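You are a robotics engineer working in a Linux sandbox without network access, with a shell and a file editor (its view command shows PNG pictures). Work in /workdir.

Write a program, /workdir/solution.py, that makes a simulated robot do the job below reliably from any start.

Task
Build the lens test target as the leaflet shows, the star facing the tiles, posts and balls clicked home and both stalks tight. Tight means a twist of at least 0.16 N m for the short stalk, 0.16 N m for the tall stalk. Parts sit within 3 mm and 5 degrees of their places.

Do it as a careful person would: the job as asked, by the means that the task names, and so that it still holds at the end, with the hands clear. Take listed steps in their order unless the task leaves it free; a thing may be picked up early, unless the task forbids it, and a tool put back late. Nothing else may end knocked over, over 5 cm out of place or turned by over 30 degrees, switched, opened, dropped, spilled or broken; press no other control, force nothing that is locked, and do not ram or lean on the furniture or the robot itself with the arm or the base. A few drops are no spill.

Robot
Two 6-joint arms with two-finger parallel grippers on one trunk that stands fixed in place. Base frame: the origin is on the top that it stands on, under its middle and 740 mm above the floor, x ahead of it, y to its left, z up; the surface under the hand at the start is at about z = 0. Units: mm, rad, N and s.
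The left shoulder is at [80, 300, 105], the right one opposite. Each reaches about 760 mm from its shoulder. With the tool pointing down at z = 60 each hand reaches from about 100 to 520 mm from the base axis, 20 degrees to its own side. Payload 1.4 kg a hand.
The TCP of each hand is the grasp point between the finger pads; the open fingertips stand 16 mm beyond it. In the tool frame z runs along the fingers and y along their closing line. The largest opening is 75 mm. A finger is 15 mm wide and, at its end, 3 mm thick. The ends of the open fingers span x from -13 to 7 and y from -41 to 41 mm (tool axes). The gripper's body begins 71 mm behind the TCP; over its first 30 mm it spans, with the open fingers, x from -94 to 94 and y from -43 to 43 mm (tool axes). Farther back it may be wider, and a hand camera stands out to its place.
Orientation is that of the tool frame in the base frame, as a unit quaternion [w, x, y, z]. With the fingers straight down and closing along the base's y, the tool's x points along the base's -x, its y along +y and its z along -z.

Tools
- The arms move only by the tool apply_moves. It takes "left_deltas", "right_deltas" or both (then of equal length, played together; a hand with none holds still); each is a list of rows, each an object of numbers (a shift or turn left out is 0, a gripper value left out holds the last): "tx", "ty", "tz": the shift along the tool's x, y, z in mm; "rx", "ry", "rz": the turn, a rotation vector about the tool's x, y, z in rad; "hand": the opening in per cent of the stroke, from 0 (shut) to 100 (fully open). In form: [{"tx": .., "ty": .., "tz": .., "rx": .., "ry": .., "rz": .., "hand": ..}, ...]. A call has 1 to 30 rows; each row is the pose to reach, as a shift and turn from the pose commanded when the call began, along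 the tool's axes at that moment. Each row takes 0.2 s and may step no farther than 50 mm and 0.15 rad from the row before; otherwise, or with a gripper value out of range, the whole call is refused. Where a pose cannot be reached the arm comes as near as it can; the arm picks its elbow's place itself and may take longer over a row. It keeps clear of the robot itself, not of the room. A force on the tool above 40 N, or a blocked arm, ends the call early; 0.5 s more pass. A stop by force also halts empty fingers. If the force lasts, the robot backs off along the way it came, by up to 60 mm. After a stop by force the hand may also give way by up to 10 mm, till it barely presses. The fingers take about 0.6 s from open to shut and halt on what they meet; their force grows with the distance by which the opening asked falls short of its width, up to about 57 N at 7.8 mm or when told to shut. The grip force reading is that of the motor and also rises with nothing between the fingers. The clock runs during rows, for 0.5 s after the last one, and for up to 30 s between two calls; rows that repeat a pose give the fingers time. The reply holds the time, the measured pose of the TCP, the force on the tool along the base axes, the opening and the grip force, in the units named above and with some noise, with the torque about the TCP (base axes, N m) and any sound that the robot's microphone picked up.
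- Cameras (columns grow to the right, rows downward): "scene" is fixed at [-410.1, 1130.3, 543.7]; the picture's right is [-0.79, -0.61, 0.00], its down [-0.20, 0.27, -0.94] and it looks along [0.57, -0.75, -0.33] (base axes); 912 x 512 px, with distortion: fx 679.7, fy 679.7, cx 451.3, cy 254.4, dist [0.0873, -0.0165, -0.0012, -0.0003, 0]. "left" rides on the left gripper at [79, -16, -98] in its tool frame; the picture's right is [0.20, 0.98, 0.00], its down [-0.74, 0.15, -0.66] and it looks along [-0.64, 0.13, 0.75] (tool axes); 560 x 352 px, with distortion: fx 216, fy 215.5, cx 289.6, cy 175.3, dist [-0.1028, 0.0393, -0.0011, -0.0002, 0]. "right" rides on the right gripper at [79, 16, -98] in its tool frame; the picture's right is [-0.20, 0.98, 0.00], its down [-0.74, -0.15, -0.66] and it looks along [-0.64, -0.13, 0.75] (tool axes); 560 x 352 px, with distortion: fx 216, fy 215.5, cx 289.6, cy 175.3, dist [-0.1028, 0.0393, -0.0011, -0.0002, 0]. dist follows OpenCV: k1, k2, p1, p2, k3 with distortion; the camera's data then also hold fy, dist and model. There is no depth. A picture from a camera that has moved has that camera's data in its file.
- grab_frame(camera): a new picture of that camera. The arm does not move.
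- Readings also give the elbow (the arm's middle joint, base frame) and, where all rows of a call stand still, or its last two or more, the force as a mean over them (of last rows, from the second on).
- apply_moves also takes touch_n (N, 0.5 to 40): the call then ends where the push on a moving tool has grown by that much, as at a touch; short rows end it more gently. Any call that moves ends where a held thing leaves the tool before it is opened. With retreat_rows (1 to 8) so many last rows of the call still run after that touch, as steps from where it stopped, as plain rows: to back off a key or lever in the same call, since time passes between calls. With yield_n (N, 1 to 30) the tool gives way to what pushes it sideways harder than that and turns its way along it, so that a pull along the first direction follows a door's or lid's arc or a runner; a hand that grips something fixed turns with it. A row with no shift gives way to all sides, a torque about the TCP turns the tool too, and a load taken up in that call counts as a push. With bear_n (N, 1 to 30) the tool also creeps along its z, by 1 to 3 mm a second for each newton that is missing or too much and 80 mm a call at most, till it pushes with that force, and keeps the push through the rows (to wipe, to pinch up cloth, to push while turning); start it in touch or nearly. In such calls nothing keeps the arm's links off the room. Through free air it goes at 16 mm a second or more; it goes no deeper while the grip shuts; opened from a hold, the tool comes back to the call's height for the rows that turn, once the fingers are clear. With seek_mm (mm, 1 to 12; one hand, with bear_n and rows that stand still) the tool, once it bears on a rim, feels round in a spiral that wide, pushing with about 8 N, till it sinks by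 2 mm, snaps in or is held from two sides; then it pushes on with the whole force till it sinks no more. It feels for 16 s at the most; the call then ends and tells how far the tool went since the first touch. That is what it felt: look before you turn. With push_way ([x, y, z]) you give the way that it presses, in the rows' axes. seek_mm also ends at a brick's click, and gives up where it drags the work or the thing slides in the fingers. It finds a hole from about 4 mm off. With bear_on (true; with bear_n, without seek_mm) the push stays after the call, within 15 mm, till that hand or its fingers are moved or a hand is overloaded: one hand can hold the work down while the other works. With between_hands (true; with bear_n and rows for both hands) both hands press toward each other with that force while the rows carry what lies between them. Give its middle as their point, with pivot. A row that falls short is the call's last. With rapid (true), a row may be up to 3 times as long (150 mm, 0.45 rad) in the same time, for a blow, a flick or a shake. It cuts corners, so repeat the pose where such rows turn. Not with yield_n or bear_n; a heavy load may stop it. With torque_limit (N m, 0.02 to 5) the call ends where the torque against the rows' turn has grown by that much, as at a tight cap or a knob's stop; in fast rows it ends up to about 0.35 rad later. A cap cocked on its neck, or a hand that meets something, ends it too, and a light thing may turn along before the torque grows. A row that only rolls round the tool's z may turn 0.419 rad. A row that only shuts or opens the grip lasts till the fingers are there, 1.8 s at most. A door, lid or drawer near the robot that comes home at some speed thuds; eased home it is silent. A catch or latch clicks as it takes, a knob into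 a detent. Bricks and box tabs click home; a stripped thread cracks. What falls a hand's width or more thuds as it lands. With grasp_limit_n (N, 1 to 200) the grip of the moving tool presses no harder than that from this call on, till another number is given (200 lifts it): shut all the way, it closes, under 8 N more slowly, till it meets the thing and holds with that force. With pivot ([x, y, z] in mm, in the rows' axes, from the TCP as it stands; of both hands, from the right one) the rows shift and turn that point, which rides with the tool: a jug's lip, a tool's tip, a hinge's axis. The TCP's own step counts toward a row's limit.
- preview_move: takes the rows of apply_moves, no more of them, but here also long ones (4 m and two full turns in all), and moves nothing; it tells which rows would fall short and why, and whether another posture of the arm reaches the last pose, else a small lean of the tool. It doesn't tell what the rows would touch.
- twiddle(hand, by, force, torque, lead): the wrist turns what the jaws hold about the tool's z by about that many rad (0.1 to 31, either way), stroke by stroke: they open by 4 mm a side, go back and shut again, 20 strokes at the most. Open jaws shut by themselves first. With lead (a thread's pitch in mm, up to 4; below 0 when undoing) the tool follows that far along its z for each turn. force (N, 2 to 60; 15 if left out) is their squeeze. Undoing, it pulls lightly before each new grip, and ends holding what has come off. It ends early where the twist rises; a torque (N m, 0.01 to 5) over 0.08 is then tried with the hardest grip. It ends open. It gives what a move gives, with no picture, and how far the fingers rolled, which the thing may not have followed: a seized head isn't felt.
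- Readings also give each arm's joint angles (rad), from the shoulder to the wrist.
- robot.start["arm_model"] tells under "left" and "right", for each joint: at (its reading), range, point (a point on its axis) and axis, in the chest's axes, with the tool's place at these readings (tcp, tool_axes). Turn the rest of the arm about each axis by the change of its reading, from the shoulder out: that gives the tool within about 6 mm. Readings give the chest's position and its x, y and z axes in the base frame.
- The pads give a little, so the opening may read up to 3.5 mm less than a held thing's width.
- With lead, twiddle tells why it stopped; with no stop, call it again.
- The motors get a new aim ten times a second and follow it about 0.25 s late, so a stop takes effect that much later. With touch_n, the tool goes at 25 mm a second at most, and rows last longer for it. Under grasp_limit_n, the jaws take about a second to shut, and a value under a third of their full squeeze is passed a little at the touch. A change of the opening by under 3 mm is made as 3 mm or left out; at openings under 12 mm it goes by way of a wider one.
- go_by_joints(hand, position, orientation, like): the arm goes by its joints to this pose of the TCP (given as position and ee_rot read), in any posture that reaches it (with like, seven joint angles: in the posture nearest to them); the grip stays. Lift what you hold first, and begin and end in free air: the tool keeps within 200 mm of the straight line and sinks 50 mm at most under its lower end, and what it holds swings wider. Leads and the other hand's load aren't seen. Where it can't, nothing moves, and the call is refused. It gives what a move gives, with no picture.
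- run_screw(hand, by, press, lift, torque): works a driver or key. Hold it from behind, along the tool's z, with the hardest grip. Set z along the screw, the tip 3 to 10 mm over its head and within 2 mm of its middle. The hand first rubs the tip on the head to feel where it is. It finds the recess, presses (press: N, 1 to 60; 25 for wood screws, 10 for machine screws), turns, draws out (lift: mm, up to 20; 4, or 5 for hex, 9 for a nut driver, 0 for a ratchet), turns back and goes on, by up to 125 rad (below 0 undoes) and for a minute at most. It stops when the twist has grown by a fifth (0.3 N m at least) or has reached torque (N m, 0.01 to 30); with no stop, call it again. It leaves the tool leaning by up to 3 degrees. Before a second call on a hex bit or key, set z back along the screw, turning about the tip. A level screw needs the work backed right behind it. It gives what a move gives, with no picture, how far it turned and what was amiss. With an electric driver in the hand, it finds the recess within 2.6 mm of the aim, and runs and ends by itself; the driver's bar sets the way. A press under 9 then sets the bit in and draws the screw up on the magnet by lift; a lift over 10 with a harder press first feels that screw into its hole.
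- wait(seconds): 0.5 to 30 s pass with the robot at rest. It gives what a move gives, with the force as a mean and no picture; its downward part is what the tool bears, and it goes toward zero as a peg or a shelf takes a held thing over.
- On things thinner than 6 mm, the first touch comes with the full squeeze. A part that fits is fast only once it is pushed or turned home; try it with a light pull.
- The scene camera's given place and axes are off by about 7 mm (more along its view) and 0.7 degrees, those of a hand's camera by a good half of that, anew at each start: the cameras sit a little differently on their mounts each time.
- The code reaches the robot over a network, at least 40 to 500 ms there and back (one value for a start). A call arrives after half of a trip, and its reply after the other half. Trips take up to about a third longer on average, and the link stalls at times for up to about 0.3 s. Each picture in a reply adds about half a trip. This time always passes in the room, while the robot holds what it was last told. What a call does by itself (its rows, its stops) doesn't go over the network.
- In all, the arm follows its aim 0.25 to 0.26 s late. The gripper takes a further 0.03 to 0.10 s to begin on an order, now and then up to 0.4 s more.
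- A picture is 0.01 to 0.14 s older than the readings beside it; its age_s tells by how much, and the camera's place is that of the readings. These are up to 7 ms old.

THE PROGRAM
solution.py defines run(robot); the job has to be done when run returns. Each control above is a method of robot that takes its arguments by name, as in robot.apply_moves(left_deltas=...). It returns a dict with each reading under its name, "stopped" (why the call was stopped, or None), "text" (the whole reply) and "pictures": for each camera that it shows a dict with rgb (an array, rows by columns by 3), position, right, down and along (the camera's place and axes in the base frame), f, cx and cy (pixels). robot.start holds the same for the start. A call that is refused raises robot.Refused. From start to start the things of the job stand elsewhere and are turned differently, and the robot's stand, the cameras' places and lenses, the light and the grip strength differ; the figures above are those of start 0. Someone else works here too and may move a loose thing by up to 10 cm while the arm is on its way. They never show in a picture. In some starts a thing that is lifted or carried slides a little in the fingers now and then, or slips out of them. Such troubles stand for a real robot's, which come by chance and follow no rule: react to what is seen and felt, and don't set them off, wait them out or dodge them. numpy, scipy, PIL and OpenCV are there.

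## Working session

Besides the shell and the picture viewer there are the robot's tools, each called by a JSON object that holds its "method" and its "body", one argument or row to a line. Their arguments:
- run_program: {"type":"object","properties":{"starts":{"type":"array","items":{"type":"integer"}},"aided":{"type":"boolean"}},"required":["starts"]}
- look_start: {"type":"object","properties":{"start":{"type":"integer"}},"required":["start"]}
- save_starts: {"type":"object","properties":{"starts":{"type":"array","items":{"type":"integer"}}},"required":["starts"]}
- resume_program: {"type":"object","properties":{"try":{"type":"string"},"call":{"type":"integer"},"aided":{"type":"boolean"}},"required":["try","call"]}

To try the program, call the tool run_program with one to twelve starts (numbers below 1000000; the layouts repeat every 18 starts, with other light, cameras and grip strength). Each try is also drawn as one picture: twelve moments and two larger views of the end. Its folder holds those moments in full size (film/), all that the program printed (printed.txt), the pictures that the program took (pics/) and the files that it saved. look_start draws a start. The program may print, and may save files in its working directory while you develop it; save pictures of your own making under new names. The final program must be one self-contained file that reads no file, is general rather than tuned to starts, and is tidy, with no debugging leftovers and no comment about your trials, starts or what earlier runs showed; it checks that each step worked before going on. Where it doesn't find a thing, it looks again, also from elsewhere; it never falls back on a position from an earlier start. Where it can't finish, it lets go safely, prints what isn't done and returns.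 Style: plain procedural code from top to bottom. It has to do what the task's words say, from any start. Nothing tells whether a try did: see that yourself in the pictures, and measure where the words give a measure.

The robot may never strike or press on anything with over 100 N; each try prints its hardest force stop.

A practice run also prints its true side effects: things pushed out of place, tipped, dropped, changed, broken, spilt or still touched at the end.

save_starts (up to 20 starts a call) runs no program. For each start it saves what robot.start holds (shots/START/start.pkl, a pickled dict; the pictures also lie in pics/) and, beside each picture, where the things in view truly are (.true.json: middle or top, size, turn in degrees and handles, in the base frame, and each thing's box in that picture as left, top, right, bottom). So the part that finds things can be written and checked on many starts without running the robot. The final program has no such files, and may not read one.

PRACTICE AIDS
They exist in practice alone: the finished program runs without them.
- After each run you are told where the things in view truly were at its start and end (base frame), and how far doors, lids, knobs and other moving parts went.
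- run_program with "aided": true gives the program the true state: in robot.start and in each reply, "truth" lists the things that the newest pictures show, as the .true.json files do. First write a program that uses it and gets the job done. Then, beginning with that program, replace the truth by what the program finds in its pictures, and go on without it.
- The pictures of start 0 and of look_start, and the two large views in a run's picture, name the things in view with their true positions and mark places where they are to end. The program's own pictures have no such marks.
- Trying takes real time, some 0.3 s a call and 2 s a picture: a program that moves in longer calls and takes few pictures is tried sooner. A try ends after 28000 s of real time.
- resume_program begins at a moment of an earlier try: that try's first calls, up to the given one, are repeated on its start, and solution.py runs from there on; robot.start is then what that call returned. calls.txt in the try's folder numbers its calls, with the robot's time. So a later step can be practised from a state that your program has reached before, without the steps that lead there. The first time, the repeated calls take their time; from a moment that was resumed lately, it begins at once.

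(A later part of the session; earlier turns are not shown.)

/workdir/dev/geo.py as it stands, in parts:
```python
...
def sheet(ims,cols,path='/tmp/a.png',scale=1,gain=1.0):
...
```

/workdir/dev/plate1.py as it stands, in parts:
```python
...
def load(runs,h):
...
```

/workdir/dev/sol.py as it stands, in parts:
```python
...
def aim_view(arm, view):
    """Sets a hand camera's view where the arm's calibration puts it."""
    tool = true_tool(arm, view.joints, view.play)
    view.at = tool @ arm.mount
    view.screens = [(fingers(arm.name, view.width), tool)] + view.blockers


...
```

```bash
cd /workdir; cat src/30_shapes.py src/32_parts.py src/40_vision.py src/50_calibration.py
```

```text
# ---------------------------------------------------------------- the gripper

def camera_mount(hand):
    side = SIDE[hand]
    along = unit(np.array([-0.643, 0.1335 * side, 0.7542]))
    right = unit(np.cross(along, EZ))
    return pose([78.6, -16.3 * side, -98], np.array([right, np.cross(along, right), along]).T)


BLADE = [(6, -0.2, 15), (6, 2.7, 15), (-7.4, -0.2, 13.9), (-7.4, 2.7, 13.9), (6, -0.2, -11.8), (6, 7.5, -11.8),
         (6, 3.3, -61.9), (6, 7.5, -61.9), (-74.4, 3.7, -61.9), (-74.4, 7.7, -61.9)]
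WEDGE = [(6, 7.5, -11.8), (6, 5.5, -11.8), (-14, 1.8, -11.8), (6, 25.2, -54.1), (-50, 24.2, -54.1)]


@functools.lru_cache(maxsize=None)
def fingers_at(hand, tenths):
    solids = [block((-85, -5), (-45, 45), (-90, -70))]
    for side in (1, -1):
        carriage = side == SIDE[hand]
        z, y = (-64, 22.5) if carriage else (-61.9, 25.1)
        pieces = [BLADE, WEDGE + [(6, y, z), (6, 4.3, z), (-62, 3.8, z), (-62, 25.1, z)]]
        if carriage:
            pieces.append(list(itertools.product((6.5, -40), (-35.4, y), (z, -70))))
        solids += [solid((np.array(corners) + tenths / 20 * EY) * [1, side, 1], shade=1) for corners in pieces]
    solids[0].edges = solids[0].edges[:0]
    for piece in solids:
        piece.edges[:, 12] = 0
    return shape(solids, silhouette=True)


def fingers(hand, width):
    """The fingers' shape in the tool frame at an opening."""
    return fingers_at(hand, round(10 * width))


# ---------------------------------------------------------------- the parts and their seats on the base

BASE_TOP, MAT_TOP, POCKET = 28.0, 8.0, 6.0
TILE_ROWS = (("black", "grey", "white"), ("yellow", "purple", "teal"), ("blue", "green", "red"))
TILE_PLACES = {colour: (18 - 46 * row, 46 * column - 46) for row, colours in enumerate(TILE_ROWS)
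               for column, colour in enumerate(colours)}
SOCKETS = {"right": (80, -85), "left": (80, 85)}
STUDS = {"tall": (0.5, 114), "short": (-73, 114)}
STALK_HEIGHTS = {"tall": 80.0, "short": 45.0}
RAMP_PLACE = (-35, -114)
SOCKET_HEIGHT, STUD_HEIGHT, POST_HEIGHT, BALL_MIDDLE = 12.0, 10.0, 118.0, 26.4

BASE = shape([block((-100, 100), (-150, 150), (-16.3, 0), 0.4, spacing=6, shade=1)]
             + [block((x - 12.3, x + 12.3), (y - 14.4, y + 14.4), (0, SOCKET_HEIGHT), 0.5, spacing=4) for x, y in SOCKETS.values()]
             + [drum([(0, 2.8), (STUD_HEIGHT, 2.8)], place) for place in STUDS.values()],
             [rim(oblong(x, y, 0, 29.4, 29.4), POCKET) for x, y in TILE_PLACES.values()]
             + [rim(oblong(*RAMP_PLACE, 0, 101.3, 37.3), POCKET)]
             + [rim(oblong(x, y, SOCKET_HEIGHT, 16.9, 21), SOCKET_HEIGHT) for x, y in SOCKETS.values()])
MAT = shape([block((-185, 135), (-420, 420), (-BASE_TOP, MAT_TOP - BASE_TOP), spacing=8)])
LEAFLET = shape([solid([(x + 0.28 * z, y, z - BASE_TOP) for x in (143, 260) for y in (-205, 205) for z in (0, 285)], spacing=500)])
TABLE = shape([block((-2000, 2000), (-2000, 2000), (-500, 0), spacing=5000)])
POST_HOLDER = shape([block((-14, 14), (-15.5, 15.5), (0, 11.5), 0.4)])
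CHART_HOLDER = shape([block((-7.5, 7.5), (-87.5, 87.5), (0, 14), 0.4, spacing=5)])

TILE = shape([block((-13.95, 13.95), (-13.95, 13.95), (0, 17.9), 0.8)])
POST = shape([block(x, (-9.9, 9.9), (0, POST_HEIGHT), 0.4, spacing=4) for x in ((2.65, 8), (-8, -2.65))]
             + [block((-3, 3), (-4.8, 4.8), (0, POST_HEIGHT - 0.1), spacing=8),
                drum([(POST_HEIGHT - 1, 3), (129.3, 3), (130.8, 1.8)])])
CHART = shape([block((-2, 2), (-79, 79), (0, 102), 0.4, spacing=3)])
RAIL = shape([block((-10, 10), (-100, 100), (0, 12), 0.5, spacing=3)], [rim(ring(3.7, 12, (0, y), 16), 12) for y in (-85, 85)])
RAMP = shape([solid([(x, y, z) for y in (-17.9, 17.9) for x, z in ((-50, 0), (50, 0), (50, 67.8), (-50, 12.3))], spacing=3)])
STALKS = {kind: shape([drum([(0, 12.8), (14, 12.8)], bevel=0.5), drum([(13, 6.45), (top, 6.45)]),
                       drum([(top - 1, 3), (top + 7.7, 3), (top + 8.9, 2)])], round_z=True)
          for kind, top in STALK_HEIGHTS.items()}
BALL = shape([globe(BALL_MIDDLE * EZ, 18.95), drum([(0, 9), (14, 9)])], round_z=True)
# ---------------------------------------------------------------- fitting shapes to pictures

def make_view(picture):
    axes = np.array([picture["right"], picture["down"], picture["along"]]).T
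    return Record(rgb=np.asarray(picture["rgb"], np.uint8), at=pose(picture["position"], Rotation.from_matrix(axes).as_matrix()),
                  lens=np.array([picture["f"], picture.get("fy", picture["f"]), picture["cx"], picture["cy"]], float),
                  bend=np.asarray(picture.get("dist", np.zeros(5)), float), screens=[])


def pixels(view, flat):
    """Pixels of points on the camera's plane at distance 1."""
    k1, k2, p1, p2, k3 = view.bend
    x, y = flat[..., 0], flat[..., 1]
    square = x * x + y * y
    gain = 1 + square * (k1 + square * (k2 + square * k3)) + 2 * (p1 * y + p2 * x)
    return np.stack([x * gain + p2 * square, y * gain + p1 * square], -1) * view.lens[:2] + view.lens[2:]


def project(view, points, border=4):
    """Pixels of points, and which of them lie in the picture."""
    local = (points - view.at[:3, 3]) @ view.at[:3, :3]
    flat = np.clip(local[..., :2] / np.maximum(local[..., 2:], 1), -2, 2)
    spots = pixels(view, flat)
    size = np.array(view.rgb.shape[1::-1])
    return spots, (local[..., 2] > 15) & ((spots > border) & (spots < size - 1 - border)).all(-1)


def read_at(image, spots):
    """An image's values at any array of pixels."""
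    flat = spots.reshape(-1, 2).astype(np.float32)
    padded = np.resize(flat, (len(flat) // 1024 + 1, 1024, 2)) if len(flat) else np.zeros((1, 1, 2), np.float32)
    values = cv2.remap(image, padded, None, cv2.INTER_LINEAR, borderMode=cv2.BORDER_REPLICATE)
    return values.reshape((-1,) + image.shape[2:])[:len(flat)].reshape(spots.shape[:-1] + image.shape[2:]).astype(np.float32)


def unscreened(view, points, screens, grow=1.0):
    """Which points the camera sees past the screens (pairs of shape and pose)."""
    seen = np.ones(len(points), bool)
    for form, at in screens if len(points) else ():
        back = inverse(at)
        seen &= ~screened(form, carry(back, view.at[:3, 3]), carry(back, points), grow)
    return seen


def seen_edges(view, form, at, screens=()):
    """The edge points of a shape that a view should show, in the shape's frame."""
    eye = carry(inverse(at), view.at[:3, 3])
    points, ways, shades, contour = outline(form, eye, view.lens[0])
    keep = np.flatnonzero(project(view, carry(at, points))[1])
    if len(form.solids) > 1 and len(keep):
        keep = keep[~screened(form, eye, eye + (points[keep] - eye) * (3 if form.silhouette else 1), -0.25)]
    keep = keep[unscreened(view, carry(at, points[keep]), view.screens + list(screens))]
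    return points[keep], ways[keep], shades[keep], contour[keep]


def find_edges(view, points, ways, shades, reach):
    """Searches across each expected edge. Gives the normal of the plane through the camera and the edge found,
    scaled so that it measures pixels, and a weight for how clear that edge is."""
    rot, focal = view.at[:3, :3], view.lens[0]
    local, ways = (points - view.at[:3, 3]) @ rot, ways @ rot
    flat = local[:, :2] / local[:, 2:]
    along = unit(ways[:, :2] - flat * ways[:, 2:])
    across = np.c_[-along[:, 1], along[:, 0]]
    offsets = np.arange(-reach - 1.5, reach + 1.51, 0.5)
    grid = across[:, None, None] * offsets[:, None, None] + along[:, None, None] * np.array([-1.2, 0, 1.2])[:, None]
    profile = read_at(view.rgb, pixels(view, flat[:, None, None] + grid / focal)).mean(2)
    slope = (profile[:, 4:] + profile[:, 3:-1] - profile[:, 1:-3] - profile[:, :-4]) / 2
    strength = np.where(shades[:, None] != 0, np.maximum(slope.mean(2) * shades[:, None], 0), np.sqrt((slope ** 2).mean(2)))
    middle, offsets = strength[:, 1:-1], offsets[3:-3]
    merit = ((middle >= strength[:, :-2]) & (middle > strength[:, 2:])) * np.sqrt(middle) * np.exp(-(offsets / reach) ** 2 / 1.3)
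    best, index = merit.argmax(1), np.arange(len(points))
    before, peak, after = (strength[index, best + k] for k in range(3))
    found = offsets[best] + np.clip(0.25 * (before - after) / np.minimum(before - 2 * peak + after, -1e-6), -0.5, 0.5)
    normals = np.c_[across, -(across * flat).sum(1) - found / focal] * focal / local[:, 2:]
    return normals @ rot.T, (merit.max(1) > 0) * np.clip((peak - 2.5) / 7, 0, 1)


def belief(shift, angle):
    """The information of a pose known to so many mm and degrees along the outer axes."""
    return np.diag(1 / np.r_[np.ones(3) * shift, np.ones(3) * angle * DEG] ** 2)


EDGE_NOISE = 0.7


def fit_shape(form, at, views, reaches, prior, anchor=None, screens=()):
    """Moves a shape until its edges meet those in the views, searching by each of the reaches (pixels) in turn.

    The prior ties it to the anchor (its first pose, if none is given). The result holds the pose, the
    information won from the pictures, the number of edge points in view and the share that was met."""
    anchor = at if anchor is None else anchor
    result = Record(at=at, info=np.zeros((6, 6)), count=0, support=0.0)
    for reach in reaches:
        rows = []
        for view in views:
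            points, ways, shades, _ = seen_edges(view, form, at, screens)
            if len(points) > 3:
                normals, weights = find_edges(view, carry(at, points), ways @ at[:3, :3].T, shades, reach)
                rows.append(np.c_[points, normals, normals @ view.at[:3, 3], weights])
        if not rows:
            return result
        rows = np.vstack(rows)
        points, normals, levels, weights = rows[:, :3], rows[:, 3:6], rows[:, 6], rows[:, 7]
        tie = prior
        if form.round_z:
            axis = np.r_[0, 0, 0, at[:3, 2]]
            anchor = pose(anchor[:3, 3], swing(at[:3, 2], anchor[:3, 2]) @ at[:3, :3])
            tie = prior + 1e8 * np.outer(axis, axis)
        for _ in range(3):
            levers = points @ at[:3, :3].T
            misses = ((levers + at[:3, 3]) * normals).sum(1) - levels
            slopes = np.c_[normals, np.cross(levers, normals)]
            trust = weights / (1 + (2.5 * misses / reach) ** 2) ** 2 / EDGE_NOISE ** 2
            info = slopes.T @ (slopes * trust[:, None])
            at = nudge(at, np.linalg.solve(info + tie, tie @ gap(anchor, at) - slopes.T @ (trust * misses)))
        result = Record(at=at, info=info, count=len(rows), support=np.mean(weights * np.exp(-(misses / 0.9) ** 2)))
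    return result




# ---------------------------------------------------------------- calibrating the arms

def camera_pose(arm, joints, play):
    return true_tool(arm, joints, play) @ arm.mount


def carried_over(lever):
    """Turns a small step of a pose into the step at a point that lies a lever away."""
    return np.block([[np.eye(3), np.cross(lever, np.eye(3))], [np.zeros((3, 3)), np.eye(3)]])


ARM_NOISE = np.linalg.inv(belief(0.4, 0.1))


def calibrate(arm):
    """Finds the faults of an arm's readings that best explain its sightings of the base."""
    for _ in range(3):
        info, pull = np.diag(FAULT_SPREAD ** -2.0), -arm.fault / FAULT_SPREAD ** 2
        for sight in arm.sightings:
            camera = camera_pose(arm, sight.joints, sight.play)
            miss = gap(sight.base, camera @ sight.seen)
            lever = carried_over(sight.base[:3, 3] - camera[:3, 3])
            trust = np.linalg.inv(sight.noise + lever @ ARM_NOISE @ lever.T)
            trust = trust / (1 + miss @ trust @ miss / 40)
            slopes = fault_slopes(arm, sight.joints, sight.play, sight.base[:3, 3])
            info, pull = info + slopes.T @ trust @ slopes, pull + slopes.T @ trust @ miss
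        arm.doubt = np.linalg.inv(info)
        arm.fault = arm.fault + arm.doubt @ pull
```

```bash
cd /workdir; cat src/55_clearance.py src/60_motion.py src/70_survey.py dev/t_survey.py dev/build.py
```

```text
# ---------------------------------------------------------------- keeping clear

def finger_spheres():
    spheres = []
    for z in (14, 8, 1, -6, -13, -22, -32, -43, -54, -65):
        back, outer = 0.884 * z - 19.8, np.interp(z, (-54, -12, 15), (25.2, 7.5, 2.7))
        for x in np.linspace(6, back, 2 + int(-back / 14)):
            spheres += [(x, y, z, np.interp(z, (-50, 0), (3.5, 1))) for y in (0, outer)]
    return np.array(spheres)


FINGER_SPHERES = finger_spheres()
BODY_SPHERES = np.array([(x, y, z, 11) for x in (-1, -22, -44, -66, -85) for y in (-36, -18, 0, 18, 36) for z in (-75,)]
                        + [(x, y, -90, 14) for x in (-14, -76) for y in (-32, 0, 32)]
                        + [(-44, 0, z, 36) for z in (-110, -140, -170)]
                        + [(x, 0, z, 15) for x, z in ((0, -130), (22, -125), (44, -118), (62, -112))], float)
PEDESTAL = shape([drum([(0, 45), (135, 45)]), block((-40, 40), (-105, 105), (0, 6), spacing=500)])
POLE = shape([drum([(0, 52), (75, 52)]), solid(np.vstack([ring(30, 70, count=8), ring(30, 900, (-120, 0), 8)]), spacing=500)])


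def hand_spheres(hand, width, load=None):
    """Rows of centre and radius that cover the gripper and its load (a shape and its pose), in the tool frame."""
    finger = FINGER_SPHERES + [0, width / 2, 0, 0]
    spheres = [finger, finger * [1, -1, 1, 1], BODY_SPHERES, [(84, -16 * SIDE[hand], -105, 24)]]
    return np.vstack(spheres + ([] if load is None else [part_spheres(*load)]))


def part_spheres(form, at):
    cells = np.unique(np.floor(form.point / 9 + 0.01), axis=0, return_index=True)[1]
    spheres = np.vstack([np.c_[form.point, form.bevel][cells]] + [np.r_[s.corners[0], s.bevel] for s in form.solids if s.ball])
    return np.c_[carry(at, spheres[:, :3]), spheres[:, 3]]


LINK_RADII = np.array([44, 44, 48, 48, 38, 38, 38, 40])


def link_centres(hand, joints):
    points = arm_chain(hand, joints)[1]
    shares = np.array([[0.6, 0.4, 0, 0], [0.3, 0.7, 0, 0], [0, 1, 0, 0], [0, 0.8, 0.2, 0], [0, 0.6, 0.4, 0],
                       [0, 0.4, 0.6, 0], [0, 0.2, 0.8, 0], [0, 0, 1, 0]])
    return shares @ points[..., 1:5, :]


def distances(form, points, far):
    """How far points in a shape's frame lie outside it, up to far."""
    result = np.full(len(points), float(far))
    near = np.flatnonzero(((points > form.low - far) & (points < form.high + far)).all(1))
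    for piece in form.solids if len(near) else ():
        close = near[((points[near] > piece.low - far) & (points[near] < piece.high + far)).all(1)]
        if piece.ball:
            outside = np.linalg.norm(points[close] - piece.corners[0], axis=1) - piece.bevel
        else:
            outside = (points[close] @ piece.planes[:, :3].T + piece.planes[:, 3]).max(1)
        result[close] = np.minimum(result[close], outside)
    return result


def room(centres, radii, obstacles, enough=25):
    """The least gap between each set of spheres and the obstacles (pairs of shape and pose), up to enough."""
    flat, far = centres.reshape(-1, 3), enough + radii.max()
    least = np.full(len(flat), float(far))
    middle = (flat.min(0) + flat.max(0)) / 2
    spread = np.linalg.norm(flat.max(0) - middle)
    for form, at in obstacles:
        if np.linalg.norm(carry(at, form.centre) - middle) < spread + form.radius + far:
            least = np.minimum(least, distances(form, carry(inverse(at), flat), far))
    return np.minimum((least.reshape(centres.shape[:-1]) - radii).min(-1), enough)


def arm_room(arm, joints, spheres, obstacles):
    """The least gap that the arm and the spheres on its tool keep from the obstacles and from the upper arm."""
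    tool, points, _ = arm_chain(arm.name, joints)
    upper = unit(points[..., 2:3, :] - points[..., 1:2, :])
    away = carry(tool, spheres[:, :3]) - points[..., 1:2, :]
    away -= upper * np.clip((away * upper).sum(-1, keepdims=True), 0, 264)
    own = (np.linalg.norm(away, axis=-1) - spheres[:, 3] - 45).min(-1)
    hand = room(carry(true_tool(arm, joints), spheres[:, :3]), spheres[:, 3], obstacles)
    return np.minimum(np.minimum(own, hand), room(link_centres(arm.name, joints), LINK_RADII, obstacles))


def arm_shape(arm):
    """An arm as an obstacle and screen."""
    tool = true_tool(arm, arm.joints, arm.play)
    hand = np.array([(-44, 0, -160, 45), (-44, 0, -100, 70), (-25, 0, -40, 62), (30, 0, -122, 25), (82, 0, -105, 38), (0, 0, 0, 45)])
    centres = np.vstack([link_centres(arm.name, arm.joints), carry(tool, hand[:, :3])])
    return shape([globe(centre, radius) for centre, radius in zip(centres, np.r_[LINK_RADII, hand[:, 3]])]), np.eye(4)


def obstacles_for(world, arm, without=None):
    things = [(part.form, part.at) for part in world.parts if part.at is not None and part is not without]
    return world.fixtures + things + [arm_shape(world.arms[OTHER[arm.name]])]


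# ---------------------------------------------------------------- moving

ROW_KEYS = ("tx", "ty", "tz", "rx", "ry", "rz")
STROKE = 75.0
PLAY = 0.002


def take_up_play(arm, first_joint):
    arm.play = float(np.clip(arm.play + (first_joint - arm.joints[0]) / PLAY, -1, 1))


def note(world, reply):
    """Keeps the readings of a reply."""
    for arm in world.arms.values():
        joints = read_joints(arm.name, reply)
        take_up_play(arm, joints[0])
        arm.joints, arm.width, arm.force = joints, reply[arm.name + "_width"], np.array(reply[arm.name + "_force"])
    return reply


def tool_now(arm):
    return true_tool(arm, arm.joints, arm.play)


def send(world, arm, path, opening=None, **options):
    """One call that takes the arm through rows of joints."""
    local = inverse(arm_chain(arm.name, arm.joints)[0]) @ arm_chain(arm.name, np.asarray(path))[0]
    rows = [dict(zip(ROW_KEYS, step.tolist())) for step in gap(local, np.eye(4))]
    if opening is not None:
        rows = [dict(row, hand=float(np.clip(100 * opening / STROKE, 0, 100))) for row in rows]
    return note(world, world.robot.apply_moves(**{arm.name + "_deltas": rows}, **options))


def spaced(arm, curve, pace):
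    """Rows along a dense curve of joints that start and end gently; pace is the longest step in mm."""
    tools = arm_chain(arm.name, curve)[0]
    steps = gap(tools[1:], tools[:-1])
    effort = np.max([np.linalg.norm(steps[:, :3], axis=1) / pace, np.linalg.norm(steps[:, 3:], axis=1) / 0.135,
                     np.abs(np.diff(curve, axis=0)).max(1) / 0.2], 0)
    done = np.r_[0, np.cumsum(effort + 1e-9)]
    count = int(np.ceil(done[-1])) + (2 if done[-1] > 1 else 0)
    strides = np.minimum(1, 0.45 * np.minimum(np.arange(count) + 1, count - np.arange(count)))
    while strides.sum() < done[-1] and count > 1:
        strides = np.insert(strides, count // 2, 1)
    marks = np.cumsum(strides) / strides.sum() * done[-1]
    return np.stack([np.interp(marks, done, column) for column in curve.T], -1)


def follow(world, arm, curve, opening=None, pace=42):
    """Follows a curve of joints through free air."""
    rows = spaced(arm, curve, pace)
    for part in np.array_split(rows, 1 + (len(rows) - 1) // 22):
        reply = send(world, arm, part, opening)
        miss = gap(arm_chain(arm.name, part[-1])[0], arm_chain(arm.name, arm.joints)[0])
        if reply["stopped"] or np.linalg.norm(miss[:3]) > 20 or np.linalg.norm(miss[3:]) > 0.15:
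            raise Failed(f"the {arm.name} arm was held up ({reply['stopped'] or 'it fell short'})")


def bezier(corners, count):
    share = np.linspace(0, 1, count)[:, None]
    return np.hstack([(1 - share) ** 3, 3 * share * (1 - share) ** 2, 3 * share ** 2 * (1 - share), share ** 3]) @ corners


def within_range(joints):
    return np.clip(joints, JOINT_LOW + 0.05, JOINT_HIGH - 0.05)


def raised(arm, joints, height):
    return within_range(arm_solve(arm.name, shifted(arm_chain(arm.name, joints)[0], height * EZ))[0])


def route(world, arm, start, goal, spheres, obstacles):
    """A curve of joints that keeps well clear, but for its ends, or None."""
    first, last = arm_room(arm, np.array([start, goal]), spheres, obstacles)
    bends = [(0, 0, 0.33), (50, 50, 0.2), (90, 90, 0), (160, 160, 0.1), (160, 40, 0), (40, 160, 0), (260, 260, 0)]
    best, best_spare = None, -6.0
    for attempt in range(70):
        rise, fall, share = bends[attempt % len(bends)]
        middle = np.array([raised(arm, start + share * (goal - start), rise), raised(arm, goal + share * (start - goal), fall)])
        if attempt >= len(bends):
            middle += world.dice.normal(size=(2, 6)) * [0.3, 0.3, 0.3, 0.5, 0.5, 0.6] * (0.3 + attempt / 60)
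        curve = bezier(np.vstack([start, within_range(middle), goal]), 200)
        rows = spaced(arm, curve, 14)
        ways = np.cumsum(np.linalg.norm(np.diff(arm_chain(arm.name, np.vstack([start, rows]))[0][:, :3, 3], axis=0), axis=1))
        wanted = np.minimum(16, np.minimum(first + 0.2 * ways, last + 0.2 * (ways[-1] - ways)) - 1.5)
        gaps = arm_room(arm, rows, spheres, obstacles)
        spare = (gaps - wanted).min()
        if spare > best_spare and gaps.min() > min(first, last, 5) - 2 and np.abs(curve[:, 4]).max() < 1.4:
            best, best_spare = curve, spare
        if best_spare >= 0:
            break
    return best


def travel(world, arm, goal, opening=None):
    """Takes an arm, with what it holds, to these joints round all known things."""
    load = arm.load and (arm.load.form, arm.grasp)
    spheres = np.vstack([hand_spheres(arm.name, width, load) for width in {arm.width, opening or arm.width}])
    curve = route(world, arm, arm.joints, goal, spheres, obstacles_for(world, arm))
    if curve is None:
        raise Failed(f"there is no clear way for the {arm.name} arm")
    follow(world, arm, curve, opening, 34 if arm.load else 42)


# ---------------------------------------------------------------- looking round

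# Joints of the right arm (the left mirrors them) from which its camera sees all of its side of the table.
LOOKOUTS = np.array([[0.7, -0.6, 2.0, 1.3, 0.4, -0.6], [0.2, 0.2, 1.5, 1.3, 0.6, -1.6], [-0.1, 0.0, 1.6, 1.3, 0.3, -1.8],
                     [-0.6, -0.7, 2.1, 1.4, 0.5, -1.9], [-0.4, 0.1, 1.4, 1.0, -0.5, -1.9], [-1.0, 0.3, 1.3, 1.4, 0.5, -1.9],
                     [-1.7, 0.2, 1.6, 1.4, 0.9, -1.6], [-0.7, -0.7, 2.1, 1.3, -0.5, 0.9], [1.6, 0.0, 1.8, 1.4, -0.8, 1.9],
                     [0.0, -0.4, 2.2, 1.1, -0.8, 1.9]])
PARKED = np.array([-1.2, -0.6, 2.0, 1.2, 0.0, 0.0])
UNSEEN = shape([block((-300, 900), (-900, 900), (0, 145), spacing=5000),
                solid([(x + 0.28 * z, y, z) for x in (435, 900) for y in (-900, 900) for z in (0, 330)], spacing=5000)])


def mirrored(hand, joints):
    return joints * np.array([-SIDE[hand], 1, 1, 1, -SIDE[hand], -SIDE[hand]])


def aim_view(arm, view):
    """Sets a hand camera's view where the arm's calibration puts it."""
    tool = true_tool(arm, view.joints, view.play)
    view.at = tool @ arm.mount
    view.screens = [(fingers(arm.name, view.width), tool)] + view.blockers


def snap(world, arm):
    view = make_view(world.robot.grab_frame(camera=arm.name)["pictures"][arm.name])
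    view.hand, view.joints, view.play, view.width = arm.name, arm.joints, arm.play, arm.width
    links = shape([globe(centre, radius) for centre, radius in zip(link_centres(arm.name, arm.joints), LINK_RADII)])
    view.blockers = [(links, np.eye(4)), arm_shape(world.arms[OTHER[arm.name]])] + world.trunk
    aim_view(arm, view)
    return view


def park(world, arm):
    if np.abs(arm.joints - mirrored(arm.name, PARKED)).max() > 0.1:
        travel(world, arm, mirrored(arm.name, PARKED))


def tour(world, arm):
    """Pictures from all the lookouts of one arm."""
    park(world, world.arms[OTHER[arm.name]])
    views = []
    for number, joints in enumerate(LOOKOUTS):
        travel(world, arm, mirrored(arm.name, joints), 35 if number % 3 == 0 else 13)
        views.append(snap(world, arm))
    return views


def new_world(robot):
    trunk = [(POLE, np.eye(4))] + [(PEDESTAL, pose(arm_foot(hand))) for hand in SIDE]
    arms = {hand: Record(name=hand, fault=np.zeros(len(FAULT_SPREAD)), mount=camera_mount(hand), sightings=[], load=None,
                         grasp=None, joints=read_joints(hand, robot.start), play=0.0) for hand in SIDE}
    world = Record(robot=robot, arms=arms, trunk=trunk, fixtures=trunk + [(UNSEEN, np.eye(4))], parts=[],
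                   dice=np.random.default_rng(1))
    note(world, robot.start)
    return world


def rise(world):
    """Leans both arms back, which lifts the hands straight off whatever they stand over."""
    for arm in world.arms.values():
        lean = np.clip(arm.joints[1] + 0.6, 0, 0.4) * np.eye(6)[1]
        follow(world, arm, np.linspace(arm.joints, arm.joints - lean, 20))
def run(robot):
    import pickle,time
    world=new_world(robot);t=time.time();rise(world)
    views=tour(world,world.arms['left'])+tour(world,world.arms['right']);park(world,world.arms['right'])
    r=robot.grab_frame(camera='scene')
    world.robot=None
    for v in views: v.screens=[]
    pickle.dump((world,views,r),open('survey.pkl','wb'))
import glob,sys,os
src=''.join(open(f).read() for f in sorted(glob.glob('/workdir/src/[0-9]*.py')))
src=src.rstrip('\n')+'\n'
open('/workdir/dev/sol.py','w').write(src)
if len(sys.argv)>1:
    tail=''.join('\n\n'+open('/workdir/dev/'+t).read() for t in sys.argv[1:] if t!='final')
    open('/workdir/solution.py','w').write(src+tail)
```

```bash
cd /workdir; cat dev/plate1.py; echo ------; cat dev/geo.py; echo ------; cat dev/viz.py; echo -----; cat dev/parts1.py; echo ----; cat dev/fake.py; echo ----; cat survey.py; ls runs shots | head -80
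```

```text
from ba import *; from viz import *; from geo import start,pics
import pickle
GP=dict(L=200,W=300,th=16,bev=0.5,pw=29.5,px=46,py=46,x0=-28,y0=0,rx=-35,ry=-114,rl=101.4,rw=37.4,sx=80,sy=85,sa=24,sb=28,sh=12,ia=17,ib=21,sbev=0.3,u1=0,u2=-74,uy=114,ur=3,uh=10)
def plate(G,arg=None):
    g=Record(**G)
    S=[block((-g.L/2,g.L/2),(-g.W/2,g.W/2),(-g.th,0),g.bev,spacing=6,shade=1)]
    S+=[block((g.sx-g.sa/2,g.sx+g.sa/2),(s*g.sy-g.sb/2,s*g.sy+g.sb/2),(0,g.sh),g.sbev,spacing=4) for s in(1,-1)]
    S+=[drum([(0,g.ur),(g.uh,g.ur)],(x,g.uy)) for x in(g.u1,g.u2)]
    R=[rim(oblong(g.x0+i*g.px,g.y0+j*g.py,0,g.pw,g.pw),6) for i in(-1,0,1) for j in(-1,0,1)]+[rim(oblong(g.rx,g.ry,0,g.rl,g.rw),6)]
    R+=[rim(oblong(g.sx,s*g.sy,g.sh,g.ia,g.ib),12) for s in(1,-1)]
    return shape(S,R)
def load(runs,h):
    V=[]
    for run in runs:
        for i,p in enumerate(pics(run)):
            if p[1]!=h: continue
            v=make_view(p[3]);v.given=v.at;v.joints=read_joints(h,p[4]);v.width=p[4][h+'_width'];v.hand=h;v.tag=(run,i,p[2]);v.truth=p[5];V.append(v)
    last=None;play=0
    for v in V:
        if last is not None and abs(v.joints[0]-last)>0.004: play=np.sign(v.joints[0]-last)
        last=v.joints[0];v.play=play
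    return V
def mount_of(h,V):
    at=None;prior=belief(4,.4)
    for v in V[:12]:
        v.at=camera_mount(h);v.screens=[];F=fingers(h,v.width)
        if at is None: at=max((fit_shape(F,pose(o),[v],(12,8,5,3),prior,np.eye(4)) for o in itertools.product((-4,0,4),(-3,3),(-4,0,4))),key=lambda r:r.support).at;anchor=np.eye(4)
        r=fit_shape(F,at,[v],(3,2),prior,anchor)
        if r.support>.5: at=anchor=r.at;prior=prior+r.info
    return inverse(at)@camera_mount(h)
def place(arm,v):
    v.at=camera_pose(arm,v.joints,v.play);v.screens=[(fingers(v.hand,v.width),v.at@inverse(arm.mount))]
def sights(arm,V,F,B,wide):
    arm.sightings=[]
    for v in V:
        place(arm,v);best=None
        for o in([0,0],[.04,0],[-.04,0],[0,.04],[0,-.04]) if wide else([0,0],):
            r=fit_shape(F,v.at@pose(rot=turn(o+[0]))@inverse(v.at)@B,[v],(12,8,5,3,2) if wide else(5,3,2,2),belief(15,3))
            if best is None or r.support>best.support:best=r
        v.fit=best
        if best.support>.5 and best.count>60: arm.sightings.append(Record(joints=v.joints,play=v.play,base=B,seen=inverse(v.at)@best.at,noise=np.linalg.inv(best.info+belief(15,3)),view=v))
    calibrate(arm);calibrate(arm)
if __name__=='__main__':
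    F=plate(GP);out={}
    for runs,h,B in((['004_start2','005_start2'],'right',[380,-270,28]),(['004_start3'],'left',[380,130,28])):
        V=load(runs,h);B=pose(B);arm=Record(name=h,fault=np.zeros(25),mount=mount_of(h,V[::3]));print(gap(arm.mount,camera_mount(h)))
        sights(arm,V[:36:3],F,B,True);sights(arm,V,F,B,False);print(np.array([v.fit.support for v in V]))
        out[h]=(arm,V,B)
    groups=[Record(at=s.view.at@s.seen,anchor=s.view.at@s.seen,prior=belief(5,1),looks=[(s.view,None)]) for h in out for s in out[h][0].sightings]
    G=adjust(plate,GP,[k for k in GP if k not in('L','W')],groups,(2.5,2,2,1.5));F=plate(G)
    for h,(arm,V,B) in out.items():
        for mode in 'read','given':
            if mode=='given':
                for v in V: v.joints=arm_solve(h,v.given@inverse(camera_mount(h)))[0]
            sights(arm,V,F,B,False)
            M=np.array([gap(B@inverse(s.seen),camera_pose(arm,s.joints,s.play)) for s in arm.sightings])*[1,1,1,57.3,57.3,57.3]
            print(h,mode,len(M),1.48*np.median(abs(M),0),'\n',arm.fault/np.r_[1,1,1,[DEG]*9,1,1,1,[DEG]*10])
    pickle.dump((G,out),open('/tmp/plate3.pkl','wb'))
------
import numpy as np, cv2, pickle, json
def ray(cam,px):
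    K=np.array([[cam['f'],0,cam['cx']],[0,cam.get('fy',cam['f']),cam['cy']],[0,0,1.]])
    p=cv2.undistortPointsIter(np.array(px,float).reshape(-1,1,2),K,np.array(cam['dist'],float),None,None,(3,50,1e-9)).reshape(-1,2)
    R=np.array([cam['right'],cam['down'],cam['along']]).T
    return (R@np.c_[p,np.ones(len(p))].T).T
def onz(cam,px,z):
    r=ray(cam,px); o=np.array(cam['position'])
    return o+r*((z-o[2])/r[:,2:3])
def proj(cam,P):
    R=np.array([cam['right'],cam['down'],cam['along']])
    q=(np.atleast_2d(P)-cam['position'])@R.T
    K=np.array([[cam['f'],0,cam['cx']],[0,cam.get('fy',cam['f']),cam['cy']],[0,0,1.]])
    return cv2.projectPoints(q.astype(float),np.zeros(3),np.zeros(3),K,np.array(cam['dist'],float))[0].reshape(-1,2)
def start(s): return pickle.load(open(f'/workdir/shots/{s}/start.pkl','rb'))
def tri(cams,pxs):
    A=np.zeros((3,3));b=np.zeros(3)
    for c,p in zip(cams,pxs):
        r=ray(c,p)[0]; r/=np.linalg.norm(r); M=np.eye(3)-np.outer(r,r); A+=M;b+=M@np.array(c['position'])
    return np.linalg.solve(A,b)
from PIL import Image
def sheet(ims,cols,path='/tmp/a.png',scale=1,gain=1.0):
    ims=[np.asarray(i) for i in ims]
    h=max(i.shape[0] for i in ims);w=max(i.shape[1] for i in ims);rows=-(-len(ims)//cols)
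    W=np.zeros((rows*h,cols*w,3),np.uint8)
    for k,i in enumerate(ims):
        if i.ndim==2: i=np.dstack([i]*3)
        W[k//cols*h:k//cols*h+i.shape[0],k%cols*w:k%cols*w+i.shape[1]]=i
    if gain!=1: W=(255*np.clip(W/255.*gain,0,1)**0.8).astype(np.uint8)
    if scale!=1: W=cv2.resize(W,None,fx=scale,fy=scale,interpolation=cv2.INTER_AREA if scale<1 else cv2.INTER_CUBIC)
    Image.fromarray(W).save(path)
def pics(run): return [e for e in pickle.load(open(f'/workdir/runs/{run}/log.pkl','rb')) if e[0]=='pic']
def zoom(im,box,z=4,step=10,gain=2.0):
    x0,y0,x1,y1=box
    a=(255*np.clip(im[y0:y1,x0:x1]/255.*gain,0,1)**0.7).astype(np.uint8)
    a=cv2.resize(a,None,fx=z,fy=z,interpolation=cv2.INTER_CUBIC)
    if step:
        for x in range(-(-x0//step)*step,x1,step):
            X=int((x-x0+.5)*z);cv2.line(a,(X,0),(X,5),(255,0,0),1)
            if x%(2*step)==0: cv2.putText(a,str(x),(X-12,17),0,0.4,(255,0,0),1)
        for y in range(-(-y0//step)*step,y1,step):
            Y=int((y-y0+.5)*z);cv2.line(a,(0,Y),(5,Y),(255,0,0),1)
            if y%(2*step)==0: cv2.putText(a,str(y),(7,Y+4),0,0.4,(255,0,0),1)
    return a
------
import numpy as np,cv2,sol
from geo import sheet
np.set_printoptions(precision=2,suppress=True,linewidth=170)
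def overlay(view,items,z=2,box=None,gain=1.4,around=None,half=70,raw=False,screens=()):
    a=(255*np.clip(view.rgb/255.*gain,0,1)**0.8).astype(np.uint8);o=np.zeros(2)
    if around is not None:
        u=sol.project(view,np.array(around,float))[0].round().astype(int);H,W=a.shape[:2]
        x=int(np.clip(u[0]-half,0,W-2*half));y=int(np.clip(u[1]-half,0,H-2*half));box=(x,y,x+2*half,y+2*half)
    if box: a=a[box[1]:box[3],box[0]:box[2]];o=np.array(box[:2])
    a=np.ascontiguousarray(cv2.resize(a,None,fx=z,fy=z,interpolation=cv2.INTER_CUBIC))
    cols=[(255,0,0),(0,255,0),(0,200,255),(255,0,255),(255,255,0)]
    for k,(form,at) in enumerate(items):
        keep=view.screens
        if raw: view.screens=[]
        P=sol.seen_edges(view,form,at,screens)[0];view.screens=keep
        for p in sol.project(view,sol.carry(at,P))[0]:
            cv2.circle(a,tuple(int(round(x)) for x in ((p-o+.5)*z-.5)*8),4 if z<3 else 7,cols[k%5],-1,cv2.LINE_AA,3)
    return a
-----
from plate1 import *
import sys
G,out=pickle.load(open('/tmp/plate3.pkl','rb'));arm,V,B=out['right']
for v in V:
    place(arm,v)
    if v.fit.support>.5 and v.fit.count>150:
        s=[s for s in arm.sightings if s.view is v][0];r=fit_shape(plate(G),B,[v],(2,2),belief(.7,.15));T=v.screens[0][1]
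        C=B@inverse(r.at);v.at=C@v.at;v.screens=[(v.screens[0][0],C@T)]
def post(G,a=None):
    g=Record(**G)
    return shape([block((g.gw/2,g.x),(-g.y,g.y),(0,g.h),.4),block((-g.x,-g.gw/2),(-g.y,g.y),(0,g.h),.4),block((-g.gw/2-.4,g.gw/2+.4),(-g.gy,g.gy),(0,g.h-.1)),drum([(g.h-1,g.r),(g.H-1.5,g.r),(g.H,g.r-1.2)])])
def stalk(G,a=None):
    g=Record(**G)
    return shape([drum([(0,g.R),(g.f,g.R)],bevel=.5),drum([(g.f-1,g.s),(g.h,g.s)]),drum([(g.h-1,g.r),(g.H-1.2,g.r),(g.H,g.r-1)])],round_z=True)
def ball(G,a=None):
    g=Record(**G);return shape([globe(g.c,g.R),drum([(0,g.n),(g.c-12,g.n)])],round_z=True)
def chart(G,a=None):
    g=Record(**G);return shape([block((-g.t,g.t),(-g.w,g.w),(0,g.h),.4,spacing=4)])
def rail(G,a=None):
    g=Record(**G);return shape([block((-g.t,g.t),(-g.w,g.w),(0,g.h),g.b,spacing=4)],[rim(ring(g.r,g.h,(0,s*g.y),16),12) for s in(1,-1)])
def tile(G,a=None):
    g=Record(**G);return shape([block((-g.w,g.w),(-g.w,g.w),(0,g.h),g.b)])
def ramp(G,a=None):
    g=Record(**G);return shape([solid([(x,s*g.w,z) for s in(1,-1) for x,z in((-g.l,0),(g.l,0),(g.l,g.h),(-g.l,g.h0))],spacing=4)])
def holder(G,a=None):
    g=Record(**G);return shape([block((-g.x,g.x),(-g.y,g.y),(0,g.h),.4)])
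def tp(c,yaw,h,tl=0): return pose(c,turn([0,0,yaw*DEG])@turn([0,tl*DEG,0]))@pose([0,0,-h/2])
J=dict(
 post=(post,dict(x=8,y=10,h=120,gw=5,gy=5,r=3,H=131),[pose([420,-470,8]),pose([420,-535,8])],('x',)),
 short=(stalk,dict(R=12,f=12,s=6,h=45,r=2.8,H=54),[pose([345,-470,8])],()),
 tall=(stalk,dict(R=12,f=12,s=6,h=80,r=2.8,H=89),[pose([345,-545,8])],()),
 chart=(chart,dict(t=2,w=79,h=102),[tp([482,-540,59],0,102,4),tp([482,-540,59],0,102,-4)],('h',)),
 rail=(rail,dict(t=10,w=100,h=12,b=.7,r=3.5,y=85),[tp([184,-280,13],25,12)],()),
 tile=(tile,dict(w=14,h=18,b=1),[tp(t['centre'],t['yaw'],18) for t in V[0].truth if 'tile' in t['name']],()),
 ramp=(ramp,dict(w=18,l=50,h=68,h0=10),[tp([339,-650,42],-88,68),tp([339,-650,42],92,68)],()),
 holder=(holder,dict(x=13,y=15,h=10),[pose([420,-470,8]),pose([420,-535,8])],()),
 cholder=(holder,dict(x=8,y=86,h=12),[pose([482,-540,8])],()),
)
def hit(i,px,z):
    v=[v for v in V if v.tag[:2]==('005_start2',i)][0];d=v.at[:3,:3]@np.r_[(np.array(px)-v.lens[2:])/v.lens[:2],1];return v.at[:3,3]+d*(z-v.at[2,3])/d[2]
for n,c in(('grey',hit(33,(281,101),26)),('mirr',hit(37,(296,102),18))):
    J[n]=(ball,dict(c=27,R=18,n=8),[tp(c,y,54,77) for y in range(0,360,30)],())
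ims=[]
for name in sys.argv[1:]:
    make,G0,ats,fixed=J[name];F=make(G0);fits=[]
    for at in ats:
        vs=[v for v in V if np.linalg.norm(v.at[:3,3]-carry(at,F.centre))<260 and len(seen_edges(v,F,at)[0])>15]
        if not vs: continue
        r=fit_shape(F,at,vs,(8,6,4,3,3,2),belief(3,4));fits.append((r,vs))
    if name in('chart','ramp','grey','mirr'): fits=[max(fits,key=lambda f:f[0].support)]
    groups=[Record(at=r.at,anchor=r.at,prior=belief(3,3),looks=[(v,None) for v in vs]) for r,vs in fits]
    keys=[k for k in G0 if k not in fixed];G1=adjust(make,G0,keys,groups,(5,4,3,3,2),quiet=True)
    print(name,[(carry(g.at,[0,0,0]).round(1),g.at[:3,2].round(3),round(heading(g.at)/DEG,1)) for g in groups][:9])
    groups=[Record(at=g.at,anchor=g.at,prior=belief(.6,.3),looks=[l]) for g in groups for l,s in zip(g.looks,g.sup) if s>.3]
    G1=adjust(make,G1,keys,groups,(3,2,2,1.5));F=make(G1)
    groups.sort(key=lambda g:np.linalg.norm(g.looks[0][0].at[:3,3]-carry(g.at,F.centre)));print('  ',np.array([g.sup[0] for g in groups]))
    ims+=[overlay(g.looks[0][0],[(F,g.at)],z=2,around=carry(g.at,F.centre),half=85) for g in groups[:2]]
sheet(ims,4)
----
from sol import *
from geo import start
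class Fake:
    """kinematic stand-in"""
    class Refused(Exception): pass
    def __init__(s,n): s.start=start(n);s.q={h:read_joints(h,s.start) for h in SIDE};s.w={h:75. for h in SIDE};s.rows=0;s.calls=0
    def reply(s):
        r=dict(stopped=None,text='')
        for h in SIDE:
            q=s.q[h];k=SIDE[h];r[h+'_joint angles']=[-k*q[0],q[1],0,q[2],q[3],k*q[4]+np.pi/2,k*q[5]];r[h+'_position']=arm_chain(h,q)[0][:3,3];r[h+'_width']=s.w[h];r[h+'_force']=[0,0,0]
        return r
    def apply_moves(s,**k):
        for h in SIDE:
            T=last=arm_chain(h,s.q[h])[0];rows=k.get(h+'_deltas',[]);assert len(rows)<=30
            for r in rows:
                N=T@nudge(np.eye(4),[r[x] for x in ROW_KEYS]);g=gap(N,last);assert np.linalg.norm(g[:3])<50 and np.linalg.norm(g[3:])<.15,g
                last=N;s.q[h]=arm_solve(h,N)[0];s.w[h]=r.get('hand',s.w[h]/.75)*.75;s.rows+=1
        s.calls+=1;return s.reply()
    def grab_frame(s,camera): return s.start
if __name__=='__main__':
    import time
    for n in(0,2,3):
        f=Fake(n);t=time.time();w=new_world(f);rise(w);tour(w,w.arms['left']);tour(w,w.arms['right']);park(w,w.arms['right']);print(f.rows,f.calls,time.time()-t)
----
import json,pickle,numpy as np
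for s in range(18):
    T={}
    for c in ['scene','left','right']:
        for t in json.load(open(f'shots/{s}/pics/000_{c}.true.json'))['things']:
            T[(t['name'],tuple(t['centre']))]=t
    d=pickle.load(open(f'shots/{s}/start.pkl','rb'))
    print('==',s,d['pictures']['scene']['position'],d['left_position'],d['right_position'])
    for k,t in T.items():
        ex={a:b for a,b in t.items() if a not in('name','centre','size','yaw','tilt','foot_top_z','box')}
        print('  ',t['name'],[int(x) for x in t['centre']],[int(x) for x in t['size']] if 'tile' not in t['name'] else '',t['yaw'],t['tilt'],t['foot_top_z'],ex or '')
runs:
002_start1
003_start0
004_start2
004_start3
005_start2
006_start3
007_start0
007_start1
007_start4
007_start5
007_start6
007_start7
008_start10
008_start11
008_start12
008_start13
008_start14
008_start15
008_start16
008_start17
008_start2
008_start3
008_start8
008_start9

shots:
0
1
10
11
12
13
14
15
16
17
2
3
4
5
6
7
8
9
```

View /workdir/start0/pics/000_scene.png

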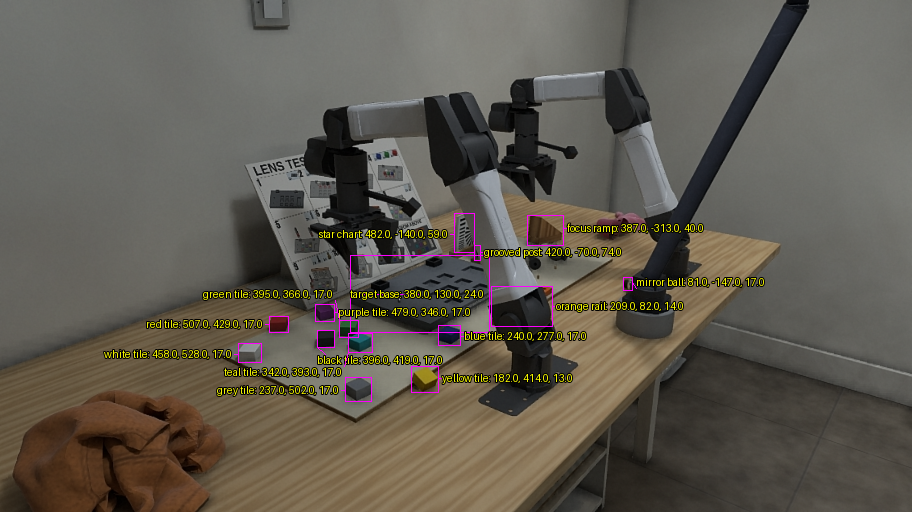

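```bash
cd /workdir/dev; python3 build.py; cat > sv.py <<'E'
import pickle,glob,sys,json
import sol
from sol import *
from viz import *
from geo import start
import __main__
def survey(n):
    f=sorted(glob.glob(f'/workdir/runs/00[78]_start{n}/survey.pkl'))[-1]
    world,views,scene=pickle.load(open(f,'rb'))
    for v in views: aim_view(world.arms[v.hand],v)
    return world,views,scene
def truth(n):
    T={}
    for c in ['scene','left','right']:
        for t in json.load(open(f'/workdir/shots/{n}/pics/000_{c}.true.json'))['things']:
            T[(t['name'],tuple(t['centre']))]=t
    return list(T.values())
if __name__=='__main__':
    w,V,s=survey(int(sys.argv[1]))
    sheet([v.rgb for v in V],4,gain=1.3,scale=0.85)
E
python3 sv.py 0
```

```text
(no output)
```

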